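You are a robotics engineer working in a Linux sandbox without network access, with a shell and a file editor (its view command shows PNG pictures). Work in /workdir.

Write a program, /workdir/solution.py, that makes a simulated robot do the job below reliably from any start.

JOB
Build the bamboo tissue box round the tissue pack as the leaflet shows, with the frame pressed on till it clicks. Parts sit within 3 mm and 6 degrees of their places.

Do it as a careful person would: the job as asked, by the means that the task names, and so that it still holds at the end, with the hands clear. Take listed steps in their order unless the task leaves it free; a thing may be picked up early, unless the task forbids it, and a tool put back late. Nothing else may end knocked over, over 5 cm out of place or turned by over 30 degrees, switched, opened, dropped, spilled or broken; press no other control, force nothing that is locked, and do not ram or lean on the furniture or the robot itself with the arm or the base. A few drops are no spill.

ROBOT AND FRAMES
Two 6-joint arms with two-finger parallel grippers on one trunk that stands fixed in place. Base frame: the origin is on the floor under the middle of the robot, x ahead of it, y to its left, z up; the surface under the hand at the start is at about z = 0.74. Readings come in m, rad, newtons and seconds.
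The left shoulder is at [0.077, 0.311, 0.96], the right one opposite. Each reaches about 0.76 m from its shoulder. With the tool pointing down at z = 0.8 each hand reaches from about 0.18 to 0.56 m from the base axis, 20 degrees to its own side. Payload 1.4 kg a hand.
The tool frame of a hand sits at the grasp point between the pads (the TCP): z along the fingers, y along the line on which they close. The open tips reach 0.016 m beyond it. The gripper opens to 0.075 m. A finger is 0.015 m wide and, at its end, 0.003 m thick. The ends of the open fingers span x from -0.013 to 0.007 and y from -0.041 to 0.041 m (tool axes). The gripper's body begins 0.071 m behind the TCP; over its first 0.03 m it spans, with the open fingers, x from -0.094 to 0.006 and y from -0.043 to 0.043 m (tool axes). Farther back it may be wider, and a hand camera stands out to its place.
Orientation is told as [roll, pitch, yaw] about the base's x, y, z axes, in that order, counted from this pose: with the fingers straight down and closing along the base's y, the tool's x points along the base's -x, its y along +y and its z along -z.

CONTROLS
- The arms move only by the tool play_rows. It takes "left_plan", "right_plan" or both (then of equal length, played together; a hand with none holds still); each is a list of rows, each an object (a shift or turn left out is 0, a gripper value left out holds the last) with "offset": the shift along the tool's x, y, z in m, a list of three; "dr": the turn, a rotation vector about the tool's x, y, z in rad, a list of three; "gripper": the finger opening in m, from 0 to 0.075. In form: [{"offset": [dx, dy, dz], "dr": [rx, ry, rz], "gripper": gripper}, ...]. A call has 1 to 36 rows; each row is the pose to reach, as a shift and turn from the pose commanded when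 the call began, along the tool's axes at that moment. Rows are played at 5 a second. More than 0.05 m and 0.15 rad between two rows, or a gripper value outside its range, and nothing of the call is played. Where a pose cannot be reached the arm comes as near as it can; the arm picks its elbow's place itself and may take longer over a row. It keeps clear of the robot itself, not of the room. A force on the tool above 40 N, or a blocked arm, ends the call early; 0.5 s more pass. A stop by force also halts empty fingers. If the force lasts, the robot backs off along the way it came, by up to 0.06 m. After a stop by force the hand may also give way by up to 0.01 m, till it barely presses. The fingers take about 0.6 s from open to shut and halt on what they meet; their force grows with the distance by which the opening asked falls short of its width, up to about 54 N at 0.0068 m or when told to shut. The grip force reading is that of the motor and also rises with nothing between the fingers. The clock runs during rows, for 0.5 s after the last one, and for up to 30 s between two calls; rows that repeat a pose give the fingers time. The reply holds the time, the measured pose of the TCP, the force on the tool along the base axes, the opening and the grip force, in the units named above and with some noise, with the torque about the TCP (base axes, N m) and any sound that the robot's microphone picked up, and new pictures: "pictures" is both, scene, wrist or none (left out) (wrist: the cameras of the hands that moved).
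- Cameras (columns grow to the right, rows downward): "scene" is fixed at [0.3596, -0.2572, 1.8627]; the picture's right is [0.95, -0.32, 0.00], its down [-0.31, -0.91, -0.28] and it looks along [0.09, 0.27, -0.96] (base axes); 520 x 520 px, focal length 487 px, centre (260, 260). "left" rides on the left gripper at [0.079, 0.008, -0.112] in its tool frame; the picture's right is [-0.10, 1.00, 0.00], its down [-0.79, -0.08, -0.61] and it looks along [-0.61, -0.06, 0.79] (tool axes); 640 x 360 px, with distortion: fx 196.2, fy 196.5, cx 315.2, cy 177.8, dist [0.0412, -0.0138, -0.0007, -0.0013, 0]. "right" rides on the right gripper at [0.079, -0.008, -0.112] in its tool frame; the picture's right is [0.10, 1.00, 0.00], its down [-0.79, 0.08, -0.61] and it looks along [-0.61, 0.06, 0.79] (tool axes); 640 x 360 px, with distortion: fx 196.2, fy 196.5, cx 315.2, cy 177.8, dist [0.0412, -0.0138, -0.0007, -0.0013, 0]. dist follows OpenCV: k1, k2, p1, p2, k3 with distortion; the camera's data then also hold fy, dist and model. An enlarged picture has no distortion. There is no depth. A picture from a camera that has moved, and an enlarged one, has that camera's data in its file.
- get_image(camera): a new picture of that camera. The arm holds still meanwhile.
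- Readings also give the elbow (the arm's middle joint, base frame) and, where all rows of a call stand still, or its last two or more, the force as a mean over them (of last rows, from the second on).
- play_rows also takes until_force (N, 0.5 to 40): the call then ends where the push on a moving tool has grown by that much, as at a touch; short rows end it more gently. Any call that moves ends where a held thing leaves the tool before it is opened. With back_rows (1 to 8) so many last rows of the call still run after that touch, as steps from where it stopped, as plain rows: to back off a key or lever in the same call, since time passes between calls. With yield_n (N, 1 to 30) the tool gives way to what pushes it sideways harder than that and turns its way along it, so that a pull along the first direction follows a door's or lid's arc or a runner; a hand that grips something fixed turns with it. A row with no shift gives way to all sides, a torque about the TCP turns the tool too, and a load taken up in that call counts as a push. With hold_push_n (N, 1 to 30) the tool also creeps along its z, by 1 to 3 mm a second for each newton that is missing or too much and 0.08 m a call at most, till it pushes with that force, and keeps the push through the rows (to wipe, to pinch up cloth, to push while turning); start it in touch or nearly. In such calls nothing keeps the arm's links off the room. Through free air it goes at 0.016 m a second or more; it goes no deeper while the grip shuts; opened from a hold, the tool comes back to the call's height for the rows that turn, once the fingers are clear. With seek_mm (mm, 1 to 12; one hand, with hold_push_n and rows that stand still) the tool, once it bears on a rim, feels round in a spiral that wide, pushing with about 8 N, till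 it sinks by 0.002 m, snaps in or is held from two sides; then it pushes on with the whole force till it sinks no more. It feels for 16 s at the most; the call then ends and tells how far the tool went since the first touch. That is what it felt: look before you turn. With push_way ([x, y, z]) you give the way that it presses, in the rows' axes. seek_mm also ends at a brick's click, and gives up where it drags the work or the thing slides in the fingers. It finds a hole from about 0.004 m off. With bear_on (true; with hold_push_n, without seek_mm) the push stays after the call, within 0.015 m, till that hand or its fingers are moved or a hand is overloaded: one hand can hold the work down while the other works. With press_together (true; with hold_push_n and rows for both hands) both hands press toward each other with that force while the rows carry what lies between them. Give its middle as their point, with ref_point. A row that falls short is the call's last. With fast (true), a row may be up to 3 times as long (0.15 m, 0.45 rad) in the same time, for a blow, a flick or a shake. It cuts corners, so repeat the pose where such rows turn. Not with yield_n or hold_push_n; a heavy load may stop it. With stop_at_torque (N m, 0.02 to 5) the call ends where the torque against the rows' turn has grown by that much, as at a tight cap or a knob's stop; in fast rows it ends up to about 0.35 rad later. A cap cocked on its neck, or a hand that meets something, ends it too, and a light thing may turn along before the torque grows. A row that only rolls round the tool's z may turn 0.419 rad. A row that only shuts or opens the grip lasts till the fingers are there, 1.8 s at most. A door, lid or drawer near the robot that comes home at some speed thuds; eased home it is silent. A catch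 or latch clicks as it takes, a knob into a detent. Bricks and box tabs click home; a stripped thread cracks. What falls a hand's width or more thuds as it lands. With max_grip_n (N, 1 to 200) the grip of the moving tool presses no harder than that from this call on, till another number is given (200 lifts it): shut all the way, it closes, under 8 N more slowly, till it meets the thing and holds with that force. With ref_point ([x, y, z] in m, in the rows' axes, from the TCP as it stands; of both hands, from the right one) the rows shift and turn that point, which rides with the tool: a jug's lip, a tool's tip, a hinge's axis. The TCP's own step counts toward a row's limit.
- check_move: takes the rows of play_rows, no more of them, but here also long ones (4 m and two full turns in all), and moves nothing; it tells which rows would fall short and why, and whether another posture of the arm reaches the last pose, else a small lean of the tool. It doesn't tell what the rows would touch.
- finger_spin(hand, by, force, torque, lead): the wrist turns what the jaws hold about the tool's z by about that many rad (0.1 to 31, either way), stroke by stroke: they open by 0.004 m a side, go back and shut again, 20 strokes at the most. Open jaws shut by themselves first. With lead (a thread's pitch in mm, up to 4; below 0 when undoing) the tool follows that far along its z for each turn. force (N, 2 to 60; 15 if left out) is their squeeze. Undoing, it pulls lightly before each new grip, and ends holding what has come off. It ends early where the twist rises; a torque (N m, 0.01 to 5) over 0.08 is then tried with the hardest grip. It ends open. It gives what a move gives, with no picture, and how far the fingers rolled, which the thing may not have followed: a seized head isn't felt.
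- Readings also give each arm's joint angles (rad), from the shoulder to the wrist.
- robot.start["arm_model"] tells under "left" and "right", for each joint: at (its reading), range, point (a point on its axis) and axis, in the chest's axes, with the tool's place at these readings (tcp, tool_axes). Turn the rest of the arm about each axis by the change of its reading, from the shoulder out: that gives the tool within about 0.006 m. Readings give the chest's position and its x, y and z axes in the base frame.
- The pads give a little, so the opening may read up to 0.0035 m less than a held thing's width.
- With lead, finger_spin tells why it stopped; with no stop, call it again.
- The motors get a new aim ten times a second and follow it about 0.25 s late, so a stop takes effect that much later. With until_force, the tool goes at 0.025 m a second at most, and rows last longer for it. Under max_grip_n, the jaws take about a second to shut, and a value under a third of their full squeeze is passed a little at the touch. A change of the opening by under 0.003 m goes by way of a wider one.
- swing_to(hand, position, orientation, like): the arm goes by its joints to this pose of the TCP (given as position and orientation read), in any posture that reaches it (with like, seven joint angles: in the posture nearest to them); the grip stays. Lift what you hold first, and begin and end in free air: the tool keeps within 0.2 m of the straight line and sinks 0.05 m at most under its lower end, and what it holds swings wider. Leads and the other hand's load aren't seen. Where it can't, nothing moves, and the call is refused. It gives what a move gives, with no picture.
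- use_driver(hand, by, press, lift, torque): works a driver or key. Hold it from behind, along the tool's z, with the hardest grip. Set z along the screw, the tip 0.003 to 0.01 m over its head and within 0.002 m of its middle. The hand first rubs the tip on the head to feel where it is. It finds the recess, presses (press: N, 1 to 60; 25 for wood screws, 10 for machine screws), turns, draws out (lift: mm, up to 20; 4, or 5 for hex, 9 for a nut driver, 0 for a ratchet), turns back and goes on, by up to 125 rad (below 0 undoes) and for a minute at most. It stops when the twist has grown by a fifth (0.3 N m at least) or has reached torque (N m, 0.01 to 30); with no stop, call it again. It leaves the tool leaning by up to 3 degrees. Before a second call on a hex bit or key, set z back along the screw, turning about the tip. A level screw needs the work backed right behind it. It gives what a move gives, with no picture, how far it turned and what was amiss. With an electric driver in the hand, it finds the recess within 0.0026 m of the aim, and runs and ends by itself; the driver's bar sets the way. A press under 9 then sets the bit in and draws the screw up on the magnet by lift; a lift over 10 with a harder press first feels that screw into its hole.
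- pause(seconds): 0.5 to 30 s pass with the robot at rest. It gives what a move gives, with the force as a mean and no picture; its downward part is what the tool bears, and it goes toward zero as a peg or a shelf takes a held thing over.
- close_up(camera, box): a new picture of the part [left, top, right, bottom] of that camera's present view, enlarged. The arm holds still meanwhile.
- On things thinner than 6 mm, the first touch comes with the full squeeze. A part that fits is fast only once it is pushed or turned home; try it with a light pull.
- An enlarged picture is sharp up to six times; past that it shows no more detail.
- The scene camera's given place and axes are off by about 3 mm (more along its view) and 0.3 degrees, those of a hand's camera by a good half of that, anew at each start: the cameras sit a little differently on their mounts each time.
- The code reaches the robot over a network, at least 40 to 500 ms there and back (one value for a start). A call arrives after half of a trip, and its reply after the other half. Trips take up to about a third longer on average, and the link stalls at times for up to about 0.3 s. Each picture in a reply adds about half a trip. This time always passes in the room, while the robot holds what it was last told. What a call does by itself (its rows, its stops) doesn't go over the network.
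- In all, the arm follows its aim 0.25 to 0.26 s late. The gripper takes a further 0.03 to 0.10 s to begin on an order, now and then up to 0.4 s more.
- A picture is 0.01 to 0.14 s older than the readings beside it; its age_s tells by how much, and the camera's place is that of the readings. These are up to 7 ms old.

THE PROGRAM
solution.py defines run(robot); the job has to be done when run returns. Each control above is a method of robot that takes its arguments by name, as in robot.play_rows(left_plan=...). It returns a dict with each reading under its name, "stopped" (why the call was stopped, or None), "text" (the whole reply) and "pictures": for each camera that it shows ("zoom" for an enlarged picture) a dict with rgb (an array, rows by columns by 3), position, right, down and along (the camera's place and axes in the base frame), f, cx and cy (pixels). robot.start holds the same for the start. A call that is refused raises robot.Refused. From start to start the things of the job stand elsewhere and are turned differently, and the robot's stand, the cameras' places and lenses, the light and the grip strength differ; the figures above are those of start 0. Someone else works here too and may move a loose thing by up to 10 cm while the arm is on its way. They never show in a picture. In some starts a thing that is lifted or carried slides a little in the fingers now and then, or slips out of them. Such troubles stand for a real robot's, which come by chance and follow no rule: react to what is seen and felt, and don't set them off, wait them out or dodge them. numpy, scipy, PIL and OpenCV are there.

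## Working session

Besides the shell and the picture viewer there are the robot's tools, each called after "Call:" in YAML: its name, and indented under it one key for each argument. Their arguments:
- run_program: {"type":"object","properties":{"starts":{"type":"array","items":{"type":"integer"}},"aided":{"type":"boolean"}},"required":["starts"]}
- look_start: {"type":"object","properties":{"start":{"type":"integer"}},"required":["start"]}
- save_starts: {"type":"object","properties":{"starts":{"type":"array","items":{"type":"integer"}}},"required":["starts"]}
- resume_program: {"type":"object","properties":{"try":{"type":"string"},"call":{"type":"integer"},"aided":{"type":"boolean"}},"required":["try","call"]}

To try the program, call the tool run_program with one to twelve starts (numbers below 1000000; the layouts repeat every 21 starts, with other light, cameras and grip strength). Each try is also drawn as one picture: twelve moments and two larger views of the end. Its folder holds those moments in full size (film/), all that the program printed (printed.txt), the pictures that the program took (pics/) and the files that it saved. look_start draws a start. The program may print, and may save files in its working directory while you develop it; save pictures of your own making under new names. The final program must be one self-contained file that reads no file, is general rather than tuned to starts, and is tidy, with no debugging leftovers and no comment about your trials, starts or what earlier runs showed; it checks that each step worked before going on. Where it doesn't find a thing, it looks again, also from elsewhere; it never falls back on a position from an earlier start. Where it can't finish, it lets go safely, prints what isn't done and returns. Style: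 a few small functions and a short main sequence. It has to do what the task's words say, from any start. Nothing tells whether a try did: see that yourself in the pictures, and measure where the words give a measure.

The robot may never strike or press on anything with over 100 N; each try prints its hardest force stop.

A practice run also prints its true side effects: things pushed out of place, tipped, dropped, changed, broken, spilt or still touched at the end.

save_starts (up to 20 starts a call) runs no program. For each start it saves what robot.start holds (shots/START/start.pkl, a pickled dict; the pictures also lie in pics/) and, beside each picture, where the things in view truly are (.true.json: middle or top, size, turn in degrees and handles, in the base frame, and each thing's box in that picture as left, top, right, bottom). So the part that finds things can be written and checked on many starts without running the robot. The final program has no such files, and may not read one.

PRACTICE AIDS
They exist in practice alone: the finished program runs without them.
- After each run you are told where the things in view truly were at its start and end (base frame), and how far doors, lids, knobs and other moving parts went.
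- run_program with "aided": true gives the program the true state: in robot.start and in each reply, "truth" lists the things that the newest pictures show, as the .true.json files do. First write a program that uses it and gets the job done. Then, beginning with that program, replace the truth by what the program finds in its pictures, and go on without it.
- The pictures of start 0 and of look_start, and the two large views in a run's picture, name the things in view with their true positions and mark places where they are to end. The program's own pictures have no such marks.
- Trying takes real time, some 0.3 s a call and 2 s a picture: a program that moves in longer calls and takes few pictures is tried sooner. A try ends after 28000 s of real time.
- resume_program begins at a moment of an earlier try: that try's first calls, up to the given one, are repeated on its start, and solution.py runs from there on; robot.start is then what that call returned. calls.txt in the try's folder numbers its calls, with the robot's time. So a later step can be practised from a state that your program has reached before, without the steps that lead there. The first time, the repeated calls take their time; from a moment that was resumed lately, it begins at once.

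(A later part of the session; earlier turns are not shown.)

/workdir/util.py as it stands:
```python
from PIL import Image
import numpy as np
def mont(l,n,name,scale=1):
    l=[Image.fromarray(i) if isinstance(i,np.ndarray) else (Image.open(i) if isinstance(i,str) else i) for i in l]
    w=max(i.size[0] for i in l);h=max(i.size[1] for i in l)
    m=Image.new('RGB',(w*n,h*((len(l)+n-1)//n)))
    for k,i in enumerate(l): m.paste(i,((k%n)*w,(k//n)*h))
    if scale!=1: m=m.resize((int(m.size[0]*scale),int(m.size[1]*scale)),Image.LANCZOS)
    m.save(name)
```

```bash
cd /workdir; cat src/h_build.py src/z_run.py; cat dev/fallen.py dev/t_fallen.py dev/layouts.py dev/e14.py dev/dbg.py build.sh
```

```text
# ---------------------------------------------------------------- the leaflet's steps

# For each kind of part, in the leaflet's order: its places on the board, each with the poses that fill it.
PLACES = {
    "pack": [[flat(0, 0, 0.016, k * math.pi) for k in (0, 1)]],
    "post": [[flat(x / 1000, y / 1000, 0.016, k * math.pi / 2)] for k, (x, y) in enumerate(CORNERS)],
    "plate": [[flat(0, 0, 0.066, k * math.pi) for k in (0, 1)]],
    "short": [[flat(x, 0, 0.016, k * math.pi / 2) for k in (1, 3)] for x in (-0.064, 0.064)],
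    "long": [[flat(0, y, 0.016, k * math.pi) for k in (0, 1)] for y in (-0.049, 0.049)],
    "frame": [[flat(0, 0, 0.091, k * math.pi) for k in (0, 1)]],
    "lid": [[flat(0, 0, 0.097, k * math.pi) for k in (0, 1)]],
}
RAILS = ((0, 0.0495), (0, -0.0495), (0.0645, 0), (-0.0645, 0))
LOOKOUTS = ((0.4, 0.2, -0.4), (0.4, 0.36, 0.3), (0.36, 0.05, -0.8))
EASY = 0.7


class Builder:
    def __init__(self, robot):
        self.robot, self.bench, self.overhead = robot, Bench(), Overhead(robot)
        self.arms = [Arm(robot, self.bench, hand) for hand in SIDE]
        self.planner = Planner(self.bench, self.arms)
        self.homes = {}

    @property
    def board(self):
        return self.bench.all("board")[0]

    @property
    def loads(self):
        return [arm.load for arm in self.arms if arm.load]

    def use(self, arm):
        for other in self.arms:
            if other is not arm and not other.parked:
                other.park()
        return arm

    def cameras(self):
        """The cameras in the order in which they are tried, each once the arms are placed for it."""
        for place in ("back", "aside"):
            for arm in self.arms:
                arm.park(place)
            yield self.overhead
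        for arm, (x, y, yaw) in itertools.product([arm for arm in self.arms if not arm.load], LOOKOUTS):
            self.calibrate(arm)
            side = SIDE[arm.hand]
            self.use(arm).travel(arm.within_reach(tool_at((x, y * side, 0.99), yaw * side, 0.75)))
            yield arm

    def take_stock(self):
        missing = [kind for kind in LOOSE if not any(body.base or body in self.loads for body in self.bench.all(kind))]
        for camera in self.cameras():
            missing = self.bench.survey(camera, missing)
            print("SURVEY missing", missing)  # DEBUG
            if not missing:
                return
        unknown = [kind for kind in missing if not self.bench.all(kind)]
        if unknown:
            raise Trouble("not found: " + ", ".join(unknown))

    def calibrate(self, arm):
        if len(arm.shots) < 3:
            self.use(arm).calibrate()

    def find_kit(self):
        if not self.bench.bodies:
            self.take_stock()
        for arm in self.arms:
            self.calibrate(arm)

    def put_aside(self, move):
        body = self.use(move.arm).load
        if body.kind in HOLDERS:
            seat(move.arm, move.place, self.bench.all(HOLDERS[body.kind])[0])
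        else:
            set_down(move.arm, move.place)

    def take(self, body, move):
        if self.use(move.arm).load is not body:
            pick(body, move)

    def draw_near(self, body):
        """Drags a part that is out of reach, or tows its holder."""
        move = self.planner.tow(body.base, self.planner.nearer(body)) if body.base else self.planner.pull(body)
        if move is None:
            raise Trouble(f"the {body.kind} is out of reach")
        self.use(move.arm)
        if body.base:
            print("TOW", move.arm.hand, mm(gap_between(move.place, body.base.pose)))  # DEBUG
            self.homes.setdefault(body.base, body.base.pose)
            tow(body.base, move)
        else:
            print("PULL", move.arm.hand, move.stroke * 1000, round(math.acos(min(1, -move.tool[2, 2])), 2))  # DEBUG
            drag(body, move)

    def rake(self, arm, body):
        """Draws a part nearer with the post that an arm holds; tells whether that has brought it near enough."""
        pull = self.planner.pull(body, arm)
        print("RAKE", body.kind, pull and (pull.stroke * 1000, round(math.acos(min(1, -pull.tool[2, 2])), 2)))  # DEBUG
        if pull:
            drag(body, pull)
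        return pull and not self.planner.remote(body)

    def fetch(self, body, places):
        """Gets a part into a hand, held so that it can go to one of the places."""
        for _ in range(12):
            takes = self.planner.holds(body)
            move = self.planner.carry(body, places(), takes)
            if move and body in self.loads:
                return move
            staged = None if move and move.cost < EASY else self.planner.stage(body, places(), 0.5 * move.cost if move else 2 * EASY, takes)
            print("PLAN", body.kind, *[m and (m.arm.hand, round(float(m.cost), 2), m.grasp.tool[:3, 3] * 1000, round(math.acos(min(1, -m.grasp.tool[2, 2])), 2)) for m in (move, staged)])  # DEBUG
            if staged or move:
                self.take(body, staged or move)
                if staged:
                    self.put_aside(staged)
            elif takes and takes[0].cost < EASY:
                break
            else:
                self.draw_near(body)
        raise Trouble(f"no grasp brings the {body.kind} to its place")

    def clear_site(self):
        self.planner.choose_site()
        for body in self.bench.all("pack", "plate", "frame", "lid"):
            if body in self.loads or self.planner.on_site(body):
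                places = [self.planner.site @ at for at in PLACES[body.kind][0]]
                move = self.planner.stage(body, places, EASY, self.planner.holds(body))
                if move is None:
                    raise Trouble(f"no spot is free for the {body.kind}")
                print("CLEAR", body.kind, move.place[:2, 3])  # DEBUG
                self.take(body, move)
                self.put_aside(move)

    def lay_board(self):
        if self.board not in self.loads:
            self.clear_site()
        self.put_aside(self.fetch(self.board, lambda: [turned(self.planner.site, k) for k in (0, 2)]))

    def open_places(self, kind):
        filled = [inv(self.board.pose) @ body.pose for body in self.bench.all(kind) if body.base is self.board]
        return [self.board.pose @ at for place in PLACES[kind] for at in place
                if all(norm(at[:3, 3] - other[:3, 3]) > 0.02 for other in filled)]

    def ease(self, body):
        move = self.planner.carry(body, self.open_places(body.kind), self.planner.holds(body))
        return -math.inf if body in self.loads or not body.base else move.cost if move else math.inf

    def fit(self, kind):
        """Fits all parts of a kind, the easiest first."""
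        remote = [body for body in self.bench.all("plate", "frame", "lid") if kind == "post" and self.planner.remote(body)]
        while self.open_places(kind):
            print("=====", kind)  # DEBUG
            body = min((body for body in self.bench.all(kind) if body.base is not self.board), key=self.ease)
            move = self.fetch(body, lambda: self.open_places(kind))
            remote = [part for part in remote if not self.rake(self.use(move.arm), part)]
            move.arm.heard = ""
            seat(self.use(move.arm), move.place, self.board)

    def click_frame(self):
        """Presses on the frame's rails in turn unless it has been heard to click."""
        frame = self.bench.all("frame")[0]
        place = min(PLACES["frame"][0], key=lambda at: norm(gap_between(self.board.pose @ at, frame.pose)))
        for x, y in RAILS + ((None, None),):
            if any(sound in arm.heard for arm in self.arms for sound in ("snap", "click")):
                break
            if x is None:
                print("The frame has been pressed all round, but no click was heard.")
                break
            holds = [on_tips(np.array([x, y, 0.012]), tool_at((0, 0, 0), k * math.pi / 2)) for k in range(4)]
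            arm, hold = max(itertools.product(self.arms, holds), key=lambda pair: pair[0].room(frame.pose @ pair[1]))
            print("PRESS", x, y)  # DEBUG
            press(self.use(arm), frame, hold)
        frame.pose = self.board.pose @ place

    def put_back_holders(self):
        for holder, home in self.homes.items():
            shift = home[:3, 3] - holder.pose[:3, 3]
            if norm(shift) > 0.02:
                move = self.planner.tow(holder, (shift * share for share in (1, 0.9, 0.8, 0.7, 0.6)))
                if move is None:
                    raise Trouble(f"the {holder.kind} cannot be pushed back")
                print("TOW back", move.arm.hand, mm(gap_between(move.place, holder.pose)))  # DEBUG
                self.use(move.arm)
                tow(holder, move)

    def attempt(self, step, *arguments):
        """Does a step; after trouble it takes stock and tries again."""
        troubles = []
        while len(troubles) < 7 and not any(troubles.count(trouble) > 3 for trouble in troubles):
            try:
                if troubles:
                    self.take_stock()
                return step(*arguments)
            except (Trouble, self.robot.Refused) as trouble:
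                print("TROUBLE", trouble)  # DEBUG
                troubles.append(str(trouble))
        raise Trouble(troubles[-1])

    def withdraw(self):
        """Puts down what is still in a hand and takes both hands clear."""
        for body in self.loads:
            takes = self.planner.holds(body)
            move = next(filter(None, (self.planner.carry(body, [spot], takes) for spot in self.planner.spots(body))), None)
            if move:
                self.put_aside(move)
            else:
                let_go(takes[0].arm)
        self.use(None)


def run(robot):
    builder = Builder(robot)
    steps = {"find the kit": (builder.find_kit,), "lay the floor board": (builder.lay_board,),
             "set the tissue pack": (builder.fit, "pack"), "plug in the posts": (builder.fit, "post"),
             "lay the press plate": (builder.fit, "plate"), "slide in the short panels": (builder.fit, "short"),
             "slide in the long panels": (builder.fit, "long"), "set the frame": (builder.fit, "frame"),
             "press the frame home": (builder.click_frame,), "set the lid": (builder.fit, "lid")}
    try:
        for name in list(steps):
            builder.attempt(*steps[name])
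            del steps[name]
    except Trouble as trouble:
        print(f"Stopped, as {trouble}. Not done: {', '.join(steps)}.")
    for step in (builder.withdraw, builder.put_back_holders, builder.withdraw):
        try:
            builder.attempt(step)
        except Trouble as trouble:
            print(f"Not tidied up, as {trouble}.")
LEANS = {"post": (0, math.pi / 2), "short": (0, -0.5, -0.25, 0.25, 0.5), "long": (0, -0.5, -0.25, 0.25, 0.5)}


def strange_edges(view, bodies):
    """The picture's edges, as the cosine and sine of their doubled angles, but for those of these bodies."""
    down, right = np.gradient(view.tint, axis=(0, 1))
    edges = ((right + 1j * down) ** 2).sum(axis=2)
    edges = np.dstack([edges.real, edges.imag]) / (np.abs(edges)[..., None] + 0.002)
    for pixel in view.project(Outline(view, bodies).points):
        cv2.circle(edges, pixel.round().astype(int), round(view.f * 0.0025), (0, 0), -1)
    return cv2.resize(cv2.GaussianBlur(edges, (0, 0), view.f * 0.0012), None, fx=0.5, fy=0.5, interpolation=cv2.INTER_AREA)


def edge_matches(view, edges, body):
    """For each way in which a part may lean, the pose at its present height that matches these edges best."""
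    middle, own_middle = body.points().mean(axis=0), np.vstack(body.shape.corners).mean(axis=0)
    for lean in LEANS.get(body.kind, (0,)):
        found = []
        for turn in (rot(Z * yaw) @ rot(X * lean) for yaw in np.arange(48) * math.pi / 48):
            outline = Outline(view, [Body(body.kind, pose(middle - turn @ own_middle, turn))])
            offsets = ((view.project(outline.points) - view.project(middle)) / 2).round().astype(int)
            doubled, half = (outline.normals @ (1, 1j)) ** 2 * outline.weights, np.abs(offsets).max()
            kernel = np.zeros((2 * half + 1,) * 2, np.complex64)
            np.add.at(kernel, tuple(offsets.T[::-1] + half), doubled)
            score = sum(cv2.filter2D(edges[..., k], -1, part, borderType=cv2.BORDER_CONSTANT) for k, part in enumerate((kernel.real, kernel.imag)))
            _, peak, _, pixel = cv2.minMaxLoc(score)
            found.append((peak / outline.weights.sum() ** 0.5, turn, np.array(pixel) * 2 + 0.5))
        peak, turn, pixel = max(found, key=lambda match: match[0])
        ray, eye = view.rays(pixel[None])[0], view.camera[:3, 3]
        yield peak, pose(eye + ray * (middle[2] - eye[2]) / ray[2] - turn @ own_middle, turn)


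def resting(view, body, relief):
    """The poses along the line of sight at which a part lands on what is under it, or sinks into a seat there."""
    sight = body.points().mean(axis=0) - view.camera[:3, 3]
    poses = [shifted(body.pose, sight / sight[2] * rise) for rise in np.arange(0.12, -0.12, -0.001)]
    first = next(k for k, at in enumerate(poses) if not relief.clears(apply(at, body.shape.edges[:, :3])))
    return [at for at in poses[max(0, first - 1):first + 15:7] if Body(body.kind, at).points()[:, 2].min() > TABLE - 0.002]


def find_fallen(self, camera, body):
    """Looks for a fallen part about the place where it fell; tells whether it was found."""
    others, guess = self.without(body), Body(body.kind, body.pose)
    for half in (0.18, 0.09):
        view = camera.picture(guess.points().mean(axis=0) + half * np.array([X, -X, Y, -Y]) * 1.4)
        matches = sorted(edge_matches(view, strange_edges(view, others), guess), key=lambda match: -match[0])
        guess.pose = matches[0][1]
    guess.fallen, trials = True, []
    for at in [at for _, match in matches[:3] for at in resting(view, Body(body.kind, match), Relief(others))]:
        guess.pose = at
        trials.append(best_facing(view, guess, others))
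    print("fallen", body.kind, np.round([m[0] for m in matches], 2), np.round([t[0] for t in trials], 2))
    support, at = max(trials, key=lambda trial: trial[0])
    if support > 0.68:
        body.pose = at
    return support > 0.68


def best_facing(view, body, others):
    ways = [body.pose]
    if body.kind == "post":
        ways += [body.pose @ pose(Z * 0.074, rot(X * math.pi))] if body.pose[2, 2] < 0.7 else []
        ways = [turned(at, quarter) for at in ways for quarter in range(4)]
    trials = []
    for at in ways:
        guess = Body(body.kind, at)
        fit = Fit(view, [guess] + others, [Freedom([guess], at, slack(body))])
        trials.append((fit.support(guess), fit.pose_of(guess)))
    return max(trials, key=lambda trial: trial[0])
exec(open('dev/lib.py').read())
if 'find_fallen' not in dir(Bench): exec(open('dev/fallen.py').read()); Bench.find_fallen=find_fallen
class Cam:
    def __init__(s,d): s.d=d
    def picture(s,pts):
        d=s.d; c=d['centre']+.5
        v=View(dict(rgb=d['rgb'],f=d['f'],cx=c[0],cy=c[1]),d['camera'])
        px=v.project(pts); lo,hi=px.min(0)-8*3,px.max(0)+8*3; ext=(hi-lo).max(); lo=(lo+hi-ext)/2; k=520/ext
        M=np.array([[k,0,-k*lo[0]+(k-1)/2],[0,k,-k*lo[1]+(k-1)/2]])
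        src=cv2.GaussianBlur(d['rgb'],(0,0),.4/k) if k<1 else d['rgb']
        rgb=cv2.warpAffine(src,M,(520,520),flags=cv2.INTER_CUBIC,borderMode=cv2.BORDER_CONSTANT,borderValue=tuple(table_colour(d['rgb'])))
        cc=(c-lo)*k; s.view=View(dict(rgb=rgb,f=d['f']*k,cx=cc[0],cy=cc[1]),d['camera']); return s.view
from scipy.spatial.transform import Rotation
tiles=[]
for run_ in sys.argv[2:]:
    extra=[]
    for f in sorted(glob.glob(f'runs/024_start{run_}/drop_*.pkl')):
        d=pickle.load(open(f,'rb')); kind=f.split('_')[-2]; b=Bench(); b.bodies=[Body(k,p) for k,p,_ in d['bodies']]
        # earlier dropped parts are taken as known where they were found, if they are still there
        b.bodies+=extra
        c=Cam(d); v=View(dict(rgb=d['rgb'],f=d['f'],cx=d['centre'][0]+.5,cy=d['centre'][1]+.5),d['camera'])
        ray=v.rays(np.array([[260.,260]]))[0]; mid=v.camera[:3,3]+ray*(TABLE-v.camera[2,3])/ray[2]
        body=Body(kind,flat(mid[0],mid[1],TABLE+.016)); body.fallen=True; b.bodies.append(body); t=time.time()
        ok=b.find_fallen(c,body); extra.append(body) if ok else 0
        m=apply(body.pose,[0,0,.0365]); tr=min((x for x in d['truth'] if KIND.get(x['name'])==kind),key=lambda x:norm(np.array(x['centre'])-m))
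        print(f[14:-4],ok,'err',((m-tr['centre'])*1000).round(0),'tilt',round(math.degrees(math.acos(min(1,body.pose[2,2])))),tr['tilt'],f'{time.time()-t:.0f}s',flush=True)
        fit=Fit(c.view,b.bodies,[Freedom([body],body.pose,np.array([1e-5]*6))]); im=c.view.rgb.copy()
        for p,o in zip(fit.pixels(fit.amount),fit.outline.owner):
            if fit.bodies[o] is body: cv2.circle(im,p.round().astype(int),2,(0,0,255) if ok else (255,0,0),-1)
        tiles.append(cv2.resize(im,(300,300),interpolation=cv2.INTER_AREA))
tiles+=[tiles[0]*0]*(-len(tiles)%6)
Image.fromarray(np.vstack([np.hstack(tiles[i:i+6]) for i in range(0,len(tiles),6)])).save(sys.argv[1],quality=85)

BOARDS={0: (0.537, 0.045), 1: (0.604, -0.033), 2: (0.474, -0.057), 3: (0.401, 0.035), 4: (0.432, 0.122), 5: (0.478, 0.133), 6: (0.368, -0.034), 7: (0.396, 0.004), 8: (0.734, 0.1), 9: (0.519, 0.055), 10: (0.36, 0.062), 11: (0.372, 0.042), 12: (0.322, -0.024), 13: (0.468, -0.092), 14: (0.385, -0.03), 15: (0.478, -0.103), 16: (0.581, 0.128), 17: (0.619, -0.023), 18: (0.46, 0.102), 19: (0.613, 0.123)}
def layout(robot):
    c=[t for t in robot.start['truth'] if t['name']=='floor board'][0]['centre']
    return min(BOARDS,key=lambda i:norm(np.array(BOARDS[i])-c[:2]))
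DROPS=[]
_travel=Arm.travel
def let_fall(self,top):
    _travel(self,top)
    load,self.load=self.load,None
    self.set_gap(min(0.075,self.grasp.width+0.004)); self.robot.pause(seconds=0.5); self.set_gap(0.0)
    return load
def travel(self,goal,gap=None):
    if self.load and DROPS and DROPS[0][0]==self.load.kind and (DROPS[0][1]=='start' or norm(goal[:2,3]-(0.3,0))<0.13):
        kind,where=DROPS.pop(0); cargo=self.cargo(); print('DROP',kind,where)
        a,b=self.way_up(self.true(self.command),cargo)[-1],self.way_up(goal,cargo)[-1]
        load=let_fall(self,a if where=='start' else b)
        if where=='start': 
            way=between(a,b,0.02); _travel(self,way[min(5,len(way)-1)])
        self.load=load; load.pose=self.tool@self.grip; self.check_hold()
    _travel(self,goal,gap)
Arm.travel=travel
exec_run=run if 'run' in globals() else None
def show(b,robot,tag,centre):
    for a in b.arms: a.park()
    v=b.overhead.overview()
    near=b.overhead.picture(centre+np.array([(-.15,-.15,0),(.15,.15,0),(-.15,.15,0),(.15,-.15,0)]))
    Image.fromarray(near.rgb).save(f'drop_{tag}.png')
    pickle.dump(dict(rgb=near.rgb,f=near.f,centre=near.centre,camera=near.camera,truth=robot.truth,bodies=[(x.kind,x.pose,x.base.kind if x.base else None) for x in b.bench.bodies]),open(f'drop_{tag}.pkl','wb'))
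def one(b,robot,kind,where,n):
    try:
        body=min((x for x in b.bench.all(kind) if x.base and x.base is not b.board),key=b.ease)
        move=b.fetch(body,lambda:b.open_places(kind)); arm=b.use(move.arm); cargo=arm.cargo()
        goal=arm.true(arm.command) if where=='start' else move.place@inv(arm.grip)
        let_fall(arm,arm.way_up(goal,cargo)[-1]); b.bench.bodies.remove(body)
        print('DROPPED',kind,where,goal[:3,3]*1000)
        show(b,robot,f'{n}_{kind}_{where}',np.r_[goal[:2,3],TABLE])
        t=min((t for t in robot.truth if KIND.get(t['name'])==kind),key=lambda t:norm(np.array(t['centre'][:2])-goal[:2,3]))
        print('RESULT',kind,where,[ (t['centre'],t['yaw'],t['tilt']) for t in robot.truth if KIND.get(t['name'])==kind and (t['tilt']>1 or norm(np.array(t['centre'][:2])-goal[:2,3])<.025)])
    except (Trouble,ValueError) as e:
        print('TROUBLE',e)
        b.withdraw()
def run(robot):
    i=layout(robot); print('layout',i)
    plans={9:[('pack','end'),('plate','end'),('frame','end'),('lid','end')],10:[('pack','end'),('plate','end'),('frame','end'),('lid','end')],
           12:[('pack','start'),('plate','end'),('frame','end'),('lid','end')]}
    if i in plans:
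        DROPS.extend(plans[i]); return whole(robot)
    b=Builder(robot)
    for step in ((b.find_kit,),(b.lay_board,),(b.fit,'pack')): b.attempt(*step)
    if i in (3,4,11,13,14):
        for n,(k,w) in enumerate([('post','end'),('post','end'),('post','start'),('post','start'),('short','start'),('short','start'),('long','start')]): one(b,robot,k,w,n)
    else:
        for step in ((b.fit,'post'),(b.fit,'plate')): b.attempt(*step)
        for n,(k,w) in enumerate([('short','end'),('short','end'),('long','end'),('long','start')]): one(b,robot,k,w,n)

import pickle, time, builtins, traceback
from PIL import Image
np.set_printoptions(precision=2,suppress=True,linewidth=200)
OUT=open('out.txt','w'); NLOOK=[0]; DUMP=True; T0=time.time()
def print(*a): builtins.print(*a,file=OUT,flush=True)
def drawfit(fit,s=1.5):
    im=cv2.resize(fit.view.rgb,None,fx=s,fy=s,interpolation=cv2.INTER_CUBIC)
    if len(fit.rest)==0: return im
    for p in fit.pixels(fit.amount*0): cv2.circle(im,tuple(((p+.5)*s-.5).round().astype(int)),0,(255,255,0),-1)
    for p,f in zip(fit.pixels(fit.amount),fit.found):
        cv2.circle(im,tuple((((p+.5)*s-.5)*16).round().astype(int)),14,(0,0,255) if f>.5 else (255,0,0),-1,cv2.LINE_AA,4)
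    return im
def mm(t): return np.r_[t[:3]*1000,np.degrees(t[3:])].round(1)
def record(arm,fit,focus):
    NLOOK[0]+=1; Image.fromarray(drawfit(fit)).save(f'look{NLOOK[0]:03d}.jpg',quality=88)
    if DUMP: pickle.dump(dict(rgb=fit.view.rgb,f=fit.view.f,centre=fit.view.centre,camera=fit.view.camera,bodies=[(b.kind,fit.pose_of(b),b is arm.load,b.base.kind if b.base else None) for b in fit.bodies],gap=arm.gap,tool=arm.tool,hand=arm.hand),open(f'look{NLOOK[0]:03d}.pkl','wb'))
    T=arm.tool; back=inv(fit.motions()[0])
    s=f'  look{NLOOK[0]:03d} {arm.hand[0]} tool {mm(gap_between(back@T,T))}'
    for b in focus: s+=f' | {b.kind} {fit.support(b):.2f}/{fit.seen(b):.0f} {mm(gap_between((np.eye(4) if b is arm.load else back)@fit.pose_of(b),b.pose))}'
    if arm.load and getattr(arm.robot,'truth',None):
        c=[t for t in arm.robot.truth if KIND.get(t['name'])==arm.load.kind]
        if c:
            pts=np.vstack(arm.load.shape.corners); mid=(pts.min(0)*(arm.load.kind=='post')+pts.max(0))/2*Z
            t=min(c,key=lambda t:norm(np.array(t['centre'])-arm.load.pose[:3,3]-mid))
            s+=f" || inhand true {(apply(inv(back@T),np.array(t['centre']))*1000).round(1)} est {(apply(inv(T)@fit.pose_of(arm.load),mid)*1000).round(1)} tilt {t['tilt']}"
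    print(s)
KIND={'floor board':'board','grooved post':'post','short panel':'short','long panel':'long','tissue pack':'pack','press plate':'plate','slotted lid':'lid','box frame':'frame','post stand':'stand','panel rack':'rack'}
class Rec:
    def __init__(s, robot): s.r=robot; s.start=robot.start; s.Refused=robot.Refused; s.n=0; s.truth=None
    def __getattr__(s, name):
        def f(**k):
            s.n+=1; r=getattr(s.r,name)(**k)
            if 'truth' in r: s.truth=r['truth']
            if name=='get_image': Image.fromarray(r['pictures']['scene']['rgb']).save(f'scene{s.n}.png') if 'scene' in r['pictures'] else 0; pickle.dump(r['pictures'],open(f'scene{s.n}.pkl','wb'))
            if name=='get_image' and s.truth and s.n>30: print('TRUTH',' '.join(f"{KIND[t['name']]}{np.array(t['centre'])*1000//1}y{t['yaw']}t{t['tilt']}".replace('.','') for t in s.truth if t['name'] in KIND))
            if name=='pause' and 'heard' in r['text']: print(r['text'])
            if name in('play_rows','swing_to'):
                h=k.get('hand') or ('left' if 'left_plan' in k else 'right')
                ex=[l for l in r['text'].split('\n') if not l.startswith(('left_','right_','time','chest','left joints','right joints'))]
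                print(f"    #{s.n} t{r['time']} {name[:5]} {h[0]} n{len(k.get(h+'_plan',[]))}",{a:b for a,b in k.items() if a not in('left_plan','right_plan','hand','position','orientation')} or '',r[h+'_position'],'F',r[h+'_force'],'gap',r[h+'_finger_gap'],r[h+'_gripper_force'],ex or '')
            return r
        return f
_run=run
def run(robot):
    try: _run(Rec(robot))
    except BaseException: print(traceback.format_exc()); builtins.print(traceback.format_exc()[-600:])
    print('real',round(time.time()-T0),'cpu',round(time.process_time()))
#!/bin/bash
# usage: build.sh [experiment]
cd /workdir; cat src/[a-y]_*.py ${1:-src/z_run.py} dev/dbg.py > solution.py; python3 -m py_compile solution.py
```

```bash
cd /workdir; ./build.sh; for d in runs/0{16,17,18,19,20,21,22,23,24}_start*; do n=$(grep -c "slipped out" $d/out.txt 2>/dev/null); m=$(grep -c "^DROP" $d/out.txt 2>/dev/null); [ "$n" != "0" ] && echo "$d drops=$m: $(grep -h 'slipped out' $d/out.txt | tr '\n' ';')"; done; ls runs | cut -c1-3 | sort | uniq -c | tr '\n' ' '; cat dev/lib.py; cat dev/sum.sh
```

```text
runs/016_start* drops=: 
runs/017_start21 drops=0: TROUBLE the pack slipped out;
runs/017_start23 drops=0: TROUBLE the plate slipped out;
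runs/017_start36 drops=0: TROUBLE the board slipped out;TROUBLE the board slipped out;
runs/018_start21 drops=0: TROUBLE the board slipped out;
runs/018_start23 drops=0: TROUBLE the board slipped out;
runs/019_start21 drops=0: TROUBLE the pack slipped out;
runs/019_start55 drops=0: TROUBLE the lid slipped out;
runs/023_start22 drops=0: TROUBLE the board slipped out;
runs/023_start31 drops=0: TROUBLE the board slipped out;
runs/023_start42 drops=0: TROUBLE the post slipped out;
runs/023_start46 drops=0: TROUBLE the frame slipped out;
runs/023_start71 drops=0: TROUBLE the board slipped out;
runs/024_start31 drops=3: TROUBLE the board slipped out;TROUBLE the pack slipped out;TROUBLE the plate slipped out;TROUBLE the frame slipped out;
runs/024_start51 drops=1: TROUBLE the pack slipped out;
runs/024_start54 drops=3: TROUBLE the pack slipped out;TROUBLE the plate slipped out;TROUBLE the frame slipped out;
      1 002       1 003       1 004       3 005       3 006       1 007       3 008       3 009       3 010       1 011       3 012       2 013       1 014       5 015      12 017       6 018      12 019       1 020       1 021       4 022      12 023      12 024 import sys,json,pickle,glob,time,os
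sys.path[:0]=['/workdir']
from util import *
for _f in sorted(glob.glob('/workdir/src/[a-y]_*.py')): exec(compile(open(_f).read(),_f,'exec'))
np.set_printoptions(precision=3,suppress=True,linewidth=170)
def loadpic(p):
    c=json.load(open(p.replace('.png','.json'))); c={k:(np.array(v) if isinstance(v,list) else v) for k,v in c.items()}
    c['rgb']=np.array(Image.open(p).convert('RGB'))
    if 'dist' in c:
        K=np.array([[c['f'],0,c['cx']-.5],[0,c['fy'],c['cy']-.5],[0,0,1]]);K2=K.copy();K2[1,1]=c['f']
        c['rgb']=cv2.undistort(c['rgb'],K,c['dist'],None,K2)
    return c
def draw(fit,s=2,prior=False):
    im=cv2.resize(fit.view.rgb,None,fx=s,fy=s,interpolation=cv2.INTER_CUBIC)
    if len(fit.rest)==0: return im
    if prior:
        for p in fit.pixels(fit.amount*0): cv2.circle(im,tuple(((p+.5)*s-.5).round().astype(int)),1,(255,255,0),-1)
    for p,f in zip(fit.pixels(fit.amount),fit.found):
        cv2.circle(im,tuple((((p+.5)*s-.5)*16).round().astype(int)),14,(0,0,255) if f>.5 else (255,0,0),-1,cv2.LINE_AA,4)
    return im
KIND={'floor board':'board','grooved post':'post','short panel':'short','long panel':'long','tissue pack':'pack','press plate':'plate','slotted lid':'lid','box frame':'frame','post stand':'stand','panel rack':'rack'}
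def truebodies(th,postyaw=0):
    o=[]
    for t in th:
        if t['name'] not in KIND: continue
        k=KIND[t['name']]; z=t['foot_top_z'][0]+(.01 if k=='post' else 0)
        o.append(Body(k,flat(*t['centre'][:2],z,math.radians(t['yaw']+(postyaw if k=='post' else 0)))))
    return o
def truth(i): return json.load(open(f'/workdir/shots/{i}/pics/000_scene.true.json'))['things']
#!/bin/bash
# short log of a run dir
grep -E "DROP|=====|down|SEATED|heard|TROUBLE|PULL|RAKE|PLAN|TOW|CLEAR|PRESS|SHIFTED|SURVEY|Stopped|Not tidied|Error|stopped in|Traceback" $1/out.txt | sed -e 's/  */ /g' -e 's/array(\[[^]]*\]), //g' -e 's/"stopped in row \([0-9]*\) ([a-z ]*): the force on the tool changed[^"]*"/STOP\1/' | cut -c1-${2:-150} | awk '/^ down/{printf "%s/%s ",$2,$4;next}/^=====/{printf "\n%s: ",$2;next}/^SEATED/{$1="";$2="";printf "S%s ",$0;next}/^PLAN/{$1="";$2="";printf "%s ",$0;next}{printf "«%s» ",$0}END{print ""}'grep: runs/016_start*/out.txt: No such file or directory
```

```bash
cd /workdir; ls runs/024_start*/drop_*.pkl | sed 's/runs.024_//' | tr '\n' ' '; echo; grep -h "RESULT" runs/024_start*/out.txt | cut -c1-200 | head -70; cat dev/mock.py
```

```text
start25/drop_0_post_end.pkl start25/drop_1_post_end.pkl start25/drop_2_post_start.pkl start25/drop_3_post_start.pkl start25/drop_4_short_start.pkl start25/drop_5_short_start.pkl start25/drop_6_long_start.pkl start26/drop_0_short_end.pkl start26/drop_1_short_end.pkl start26/drop_2_long_end.pkl start26/drop_3_long_start.pkl start32/drop_0_post_end.pkl start32/drop_1_post_end.pkl start32/drop_2_post_start.pkl start32/drop_3_post_start.pkl start32/drop_4_short_start.pkl start32/drop_5_short_start.pkl start34/drop_0_post_end.pkl start34/drop_1_post_end.pkl start34/drop_2_post_start.pkl start34/drop_3_post_start.pkl start34/drop_4_short_start.pkl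 start34/drop_5_short_start.pkl start34/drop_6_long_start.pkl start35/drop_0_post_end.pkl start35/drop_1_post_end.pkl start35/drop_2_post_start.pkl start35/drop_3_post_start.pkl start35/drop_4_short_start.pkl start35/drop_5_short_start.pkl start39/drop_0_short_end.pkl start39/drop_1_short_end.pkl start39/drop_2_long_end.pkl start39/drop_3_long_start.pkl start40/drop_0_short_end.pkl start40/drop_1_short_end.pkl start40/drop_3_long_start.pkl start45/drop_0_post_end.pkl start45/drop_1_post_end.pkl start45/drop_2_post_start.pkl start45/drop_3_post_start.pkl start45/drop_4_short_start.pkl start45/drop_5_short_start.pkl start45/drop_6_long_start.pkl start48/drop_0_short_end.pkl start48/drop_1_short_end.pkl start48/drop_2_long_end.pkl start48/drop_3_long_start.pkl 
RESULT post end [([0.228, -0.094, 0.75], 97.0, 90)]
RESULT post end [([0.228, -0.094, 0.75], 97.0, 90), ([0.431, 0.057, 0.75], -45.0, 90)]
RESULT post start [([0.228, -0.094, 0.75], 97.0, 90), ([0.431, 0.057, 0.75], -45.0, 90), ([0.432, 0.337, 0.75], 86.0, 90)]
RESULT post start [([0.228, -0.094, 0.75], 97.0, 90), ([0.431, 0.057, 0.75], -45.0, 90), ([0.432, 0.337, 0.75], 86.0, 90), ([0.444, 0.281, 0.75], 44.0, 90)]
RESULT short start [([0.545, -0.087, 0.797], -115.0, 0)]
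RESULT short start [([0.588, -0.107, 0.797], -115.0, 0)]
RESULT long start [([0.55, -0.089, 0.797], -114.0, 0)]
RESULT short end [([0.266, -0.023, 0.825], -49.0, 91)]
RESULT short end [([0.267, -0.028, 0.825], -52.0, 96), ([0.29, -0.024, 0.831], -75.0, 109)]
RESULT long end [([0.343, -0.023, 0.851], 48.0, 21)]
RESULT long start [([0.343, -0.023, 0.851], 48.0, 21), ([0.49, -0.132, 0.762], -80.0, 90)]
RESULT post end [([0.301, -0.148, 0.75], 171.0, 90)]
RESULT post end [([0.287, -0.078, 0.802], -136.0, 0), ([0.301, -0.148, 0.75], 171.0, 90)]
RESULT post start [([0.394, 0.385, 0.794], -5.0, 0), ([0.301, -0.148, 0.75], 171.0, 90)]
RESULT post start [([0.398, 0.439, 0.794], -95.0, 0), ([0.301, -0.148, 0.75], 171.0, 90)]
RESULT short start [([0.501, -0.086, 0.783], -85.0, 0)]
RESULT short start [([0.499, -0.086, 0.783], -85.0, 4), ([0.519, -0.117, 0.793], -90.0, 29)]
RESULT post end [([0.255, -0.101, 0.759], 45.0, 103)]
RESULT post end [([0.255, -0.101, 0.759], 45.0, 103), ([0.296, -0.216, 0.75], -67.0, 90)]
RESULT post start [([0.255, -0.101, 0.759], 45.0, 103), ([0.296, -0.216, 0.75], -67.0, 90), ([0.504, 0.105, 0.804], 32.0, 0)]
RESULT post start [([0.255, -0.101, 0.759], 45.0, 103), ([0.296, -0.216, 0.75], -67.0, 90), ([0.597, 0.027, 0.75], -170.0, 90)]
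RESULT short start [([0.437, -0.257, 0.783], -87.0, 4)]
RESULT short start [([0.437, -0.257, 0.783], -87.0, 4), ([0.506, -0.256, 0.794], -87.0, 27)]
RESULT long start [([0.514, -0.291, 0.762], -82.0, 90)]
RESULT post end [([0.303, 0.085, 0.792], 45.0, 0)]
RESULT post end [([0.303, 0.085, 0.792], 45.0, 0), ([0.278, 0.1, 0.75], -64.0, 90)]
RESULT post start [([0.278, 0.1, 0.75], -64.0, 90), ([0.454, 0.32, 0.804], 0.0, 0)]
RESULT post start [([0.278, 0.1, 0.75], -64.0, 90), ([0.534, 0.266, 0.761], 94.0, 92)]
RESULT short start []
RESULT short start [([0.588, -0.056, 0.793], -60.0, 31)]
RESULT short end [([0.263, -0.039, 0.793], 135.0, 0)]
RESULT short end [([0.264, -0.039, 0.793], 135.0, 0), ([0.251, -0.166, 0.742], -152.0, 90)]
RESULT long end [([0.345, -0.03, 0.838], -126.0, 35)]
RESULT long start [([0.345, -0.03, 0.838], -126.0, 35), ([0.475, -0.105, 0.762], -89.0, 90)]
RESULT short end [([0.442, 0.005, 0.756], -89.0, 69)]
RESULT short end [([0.442, 0.005, 0.756], -90.0, 69), ([0.343, 0.03, 0.853], -45.0, 0)]
RESULT long start [([0.461, -0.08, 0.797], -93.0, 0)]
RESULT post end [([0.257, -0.04, 0.766], -132.0, 90)]
RESULT post end [([0.165, -0.058, 0.75], 175.0, 90), ([0.257, -0.04, 0.766], -132.0, 90)]
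RESULT post start [([0.406, 0.279, 0.768], 64.0, 90), ([0.165, -0.058, 0.75], 175.0, 90), ([0.257, -0.04, 0.766], -132.0, 90)]
RESULT post start [([0.443, 0.337, 0.794], -124.0, 0), ([0.406, 0.279, 0.768], 64.0, 90), ([0.165, -0.058, 0.75], 175.0, 90), ([0.257, -0.04, 0.766], -132.0, 90)]
RESULT short start [([0.421, -0.183, 0.742], -98.0, 90)]
RESULT short start [([0.421, -0.183, 0.742], -98.0, 90), ([0.469, -0.186, 0.762], -91.0, 90)]
RESULT long start [([0.532, -0.202, 0.797], -99.0, 0)]
RESULT short end [([0.267, -0.038, 0.805], 140.0, 2)]
RESULT short end [([0.266, -0.037, 0.804], 140.0, 1), ([0.265, -0.043, 0.841], 130.0, 39)]
RESULT long end [([0.35, -0.03, 0.842], 51.0, 31)]
RESULT long start [([0.35, -0.03, 0.842], 51.0, 31), ([0.515, -0.256, 0.797], -77.0, 0)]
# kinematic dry run of the whole sequence (no vision, no physics)
__name__='x'
exec(open('dev/t_plan.py').read())
exec(compile(open('src/z_run.py').read(),'z_run','exec'))
import builtins,traceback
def mm(t): return np.r_[t[:3]*1000,np.degrees(t[3:])].round(0)
LOG=[]
def print(*a):
    s=' '.join(str(x) for x in a)
    if not s.startswith((' ','SEATED','SURVEY','=====')): LOG.append(s)
class Mock:
    class Refused(Exception): pass
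    def __init__(s,i):
        s.start=pickle.load(open(f'shots/{i}/start.pkl','rb')); s.T={h:read_pose(s.start,h) for h in SIDE}; s.g={h:.075 for h in SIDE}; s.t=0; s.width=0; s.lowest=9
    def reply(s):
        r={'stopped':None,'text':'heard: snap'}
        for h in SIDE:
            r[h+'_position']=s.T[h][:3,3]; r[h+'_orientation']=Rotation.from_matrix(s.T[h][:3,:3]@DOWN).as_euler('xyz'); r[h+'_finger_gap']=s.g[h]; r[h+'_force']=[0,0,0]
        return r
    def play_rows(s,left_plan=None,right_plan=None,**k):
        h='left' if left_plan else 'right'; rows=left_plan or right_plan; s.t+=.2*len(rows)+.7
        prev=np.eye(4)
        for r in rows:
            T=pose(r['offset'],rot(r['dr'])); g=gap_between(T,prev); assert norm(g[:3])<=.05 and norm(g[3:])<=.15,g; prev=T
            if 'gripper' in r: s.g[h]=r['gripper'] or (s.width if 'max_grip_n' in k else 0)
        s.T[h]=s.T[h]@T
        return s.reply()
    def swing_to(s,hand,position,orientation): s.T[hand]=pose(position,Rotation.from_euler('xyz',orientation).as_matrix()@DOWN); return s.reply()
    def pause(s,seconds): return s.reply()
def look(self,*f,**k): self.shots.append(0); self.robot.t+=2; return True
Arm.look=look; Arm.find_fingers=lambda s:True
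def check_grooves(a,p): pass
_grip=grip
def grip(arm,body,grasp): arm.robot.width=grasp.width-.001; _grip(arm,body,grasp)
def survey(self,camera,kinds):
    if not self.bodies:
        self.bodies=setup(LAYOUT)[0].bodies
        if SEED:
            rng=np.random.default_rng(SEED*100+LAYOUT)
            for k in LOOSE:
                b=self.all(k)[0]; r=Relief(self.without(*self.group(b)))
                for _ in range(20):
                    a=rng.uniform(0,6.3); at=shifted(b.pose,rng.uniform(.03,.1)*np.array([math.cos(a),math.sin(a),0]))@flat(0,0,0,rng.normal()*.2)
                    if free_spot(k,at,r) and at[0,3]<.77: break
                else: continue
                if rng.random()<.35: LOG.append(f'moved {k} {b.pose[:2,3]} -> {at[:2,3]}'); self.shift(b,at)
    return []
Bench.survey=survey
SEED=int(os.environ.get('SEED',0))
PITCH={0:(-2.6,-.9),1:(1.7,.4),2:(0,.4),3:(-2.7,-3.1),4:(-1.7,-2.3),5:(-1.7,-3.9),6:(-1.1,.5),7:(-5.9,-2.4),8:(-.6,.2),9:(-1.4,1.3),11:(-1.6,1.3),12:(2.4,2),13:(-1,-1.2),14:(-2.3,3),15:(-4.4,-1.5),16:(3.7,-1.1),17:(2.4,-.3),18:(2.7,1.4),19:(2.1,-3.3)}
_init=Arm.__init__
def init(self,robot,bench,hand):
    _init(self,robot,bench,hand); e=np.zeros(18); p=PITCH.get(LAYOUT,(-3,-3))[hand=='right']
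    if os.environ.get('PITCH'): p=float(os.environ['PITCH'])
    e[3]=math.radians(p); e[6]=.23*e[3]; self.set_errors(e)
Arm.__init__=init
for LAYOUT in map(int,sys.argv[1:]):
    LOG.clear(); t=time.time(); m=Mock(LAYOUT)
    try: run(m)
    except Exception: LOG.append(traceback.format_exc())
    out=[]
    for l in LOG:
        l=re.sub(r"array\(\[[^\]]*\]\), ",'',l) if (re:=__import__('re')) else l
        l=l.replace("PLAN ","").replace(" None","-").replace("'left', ","L").replace("'right', ","R")
        if re.match(r'\w+ \([LR]0\.[0-4]\d?, [\d.]+\)-$',l): continue
        out.append(l)
    builtins.print(f'## {LAYOUT} robot {m.t:.0f}s cpu {time.time()-t:.0f}s:',' | '.join(out),flush=True)
```

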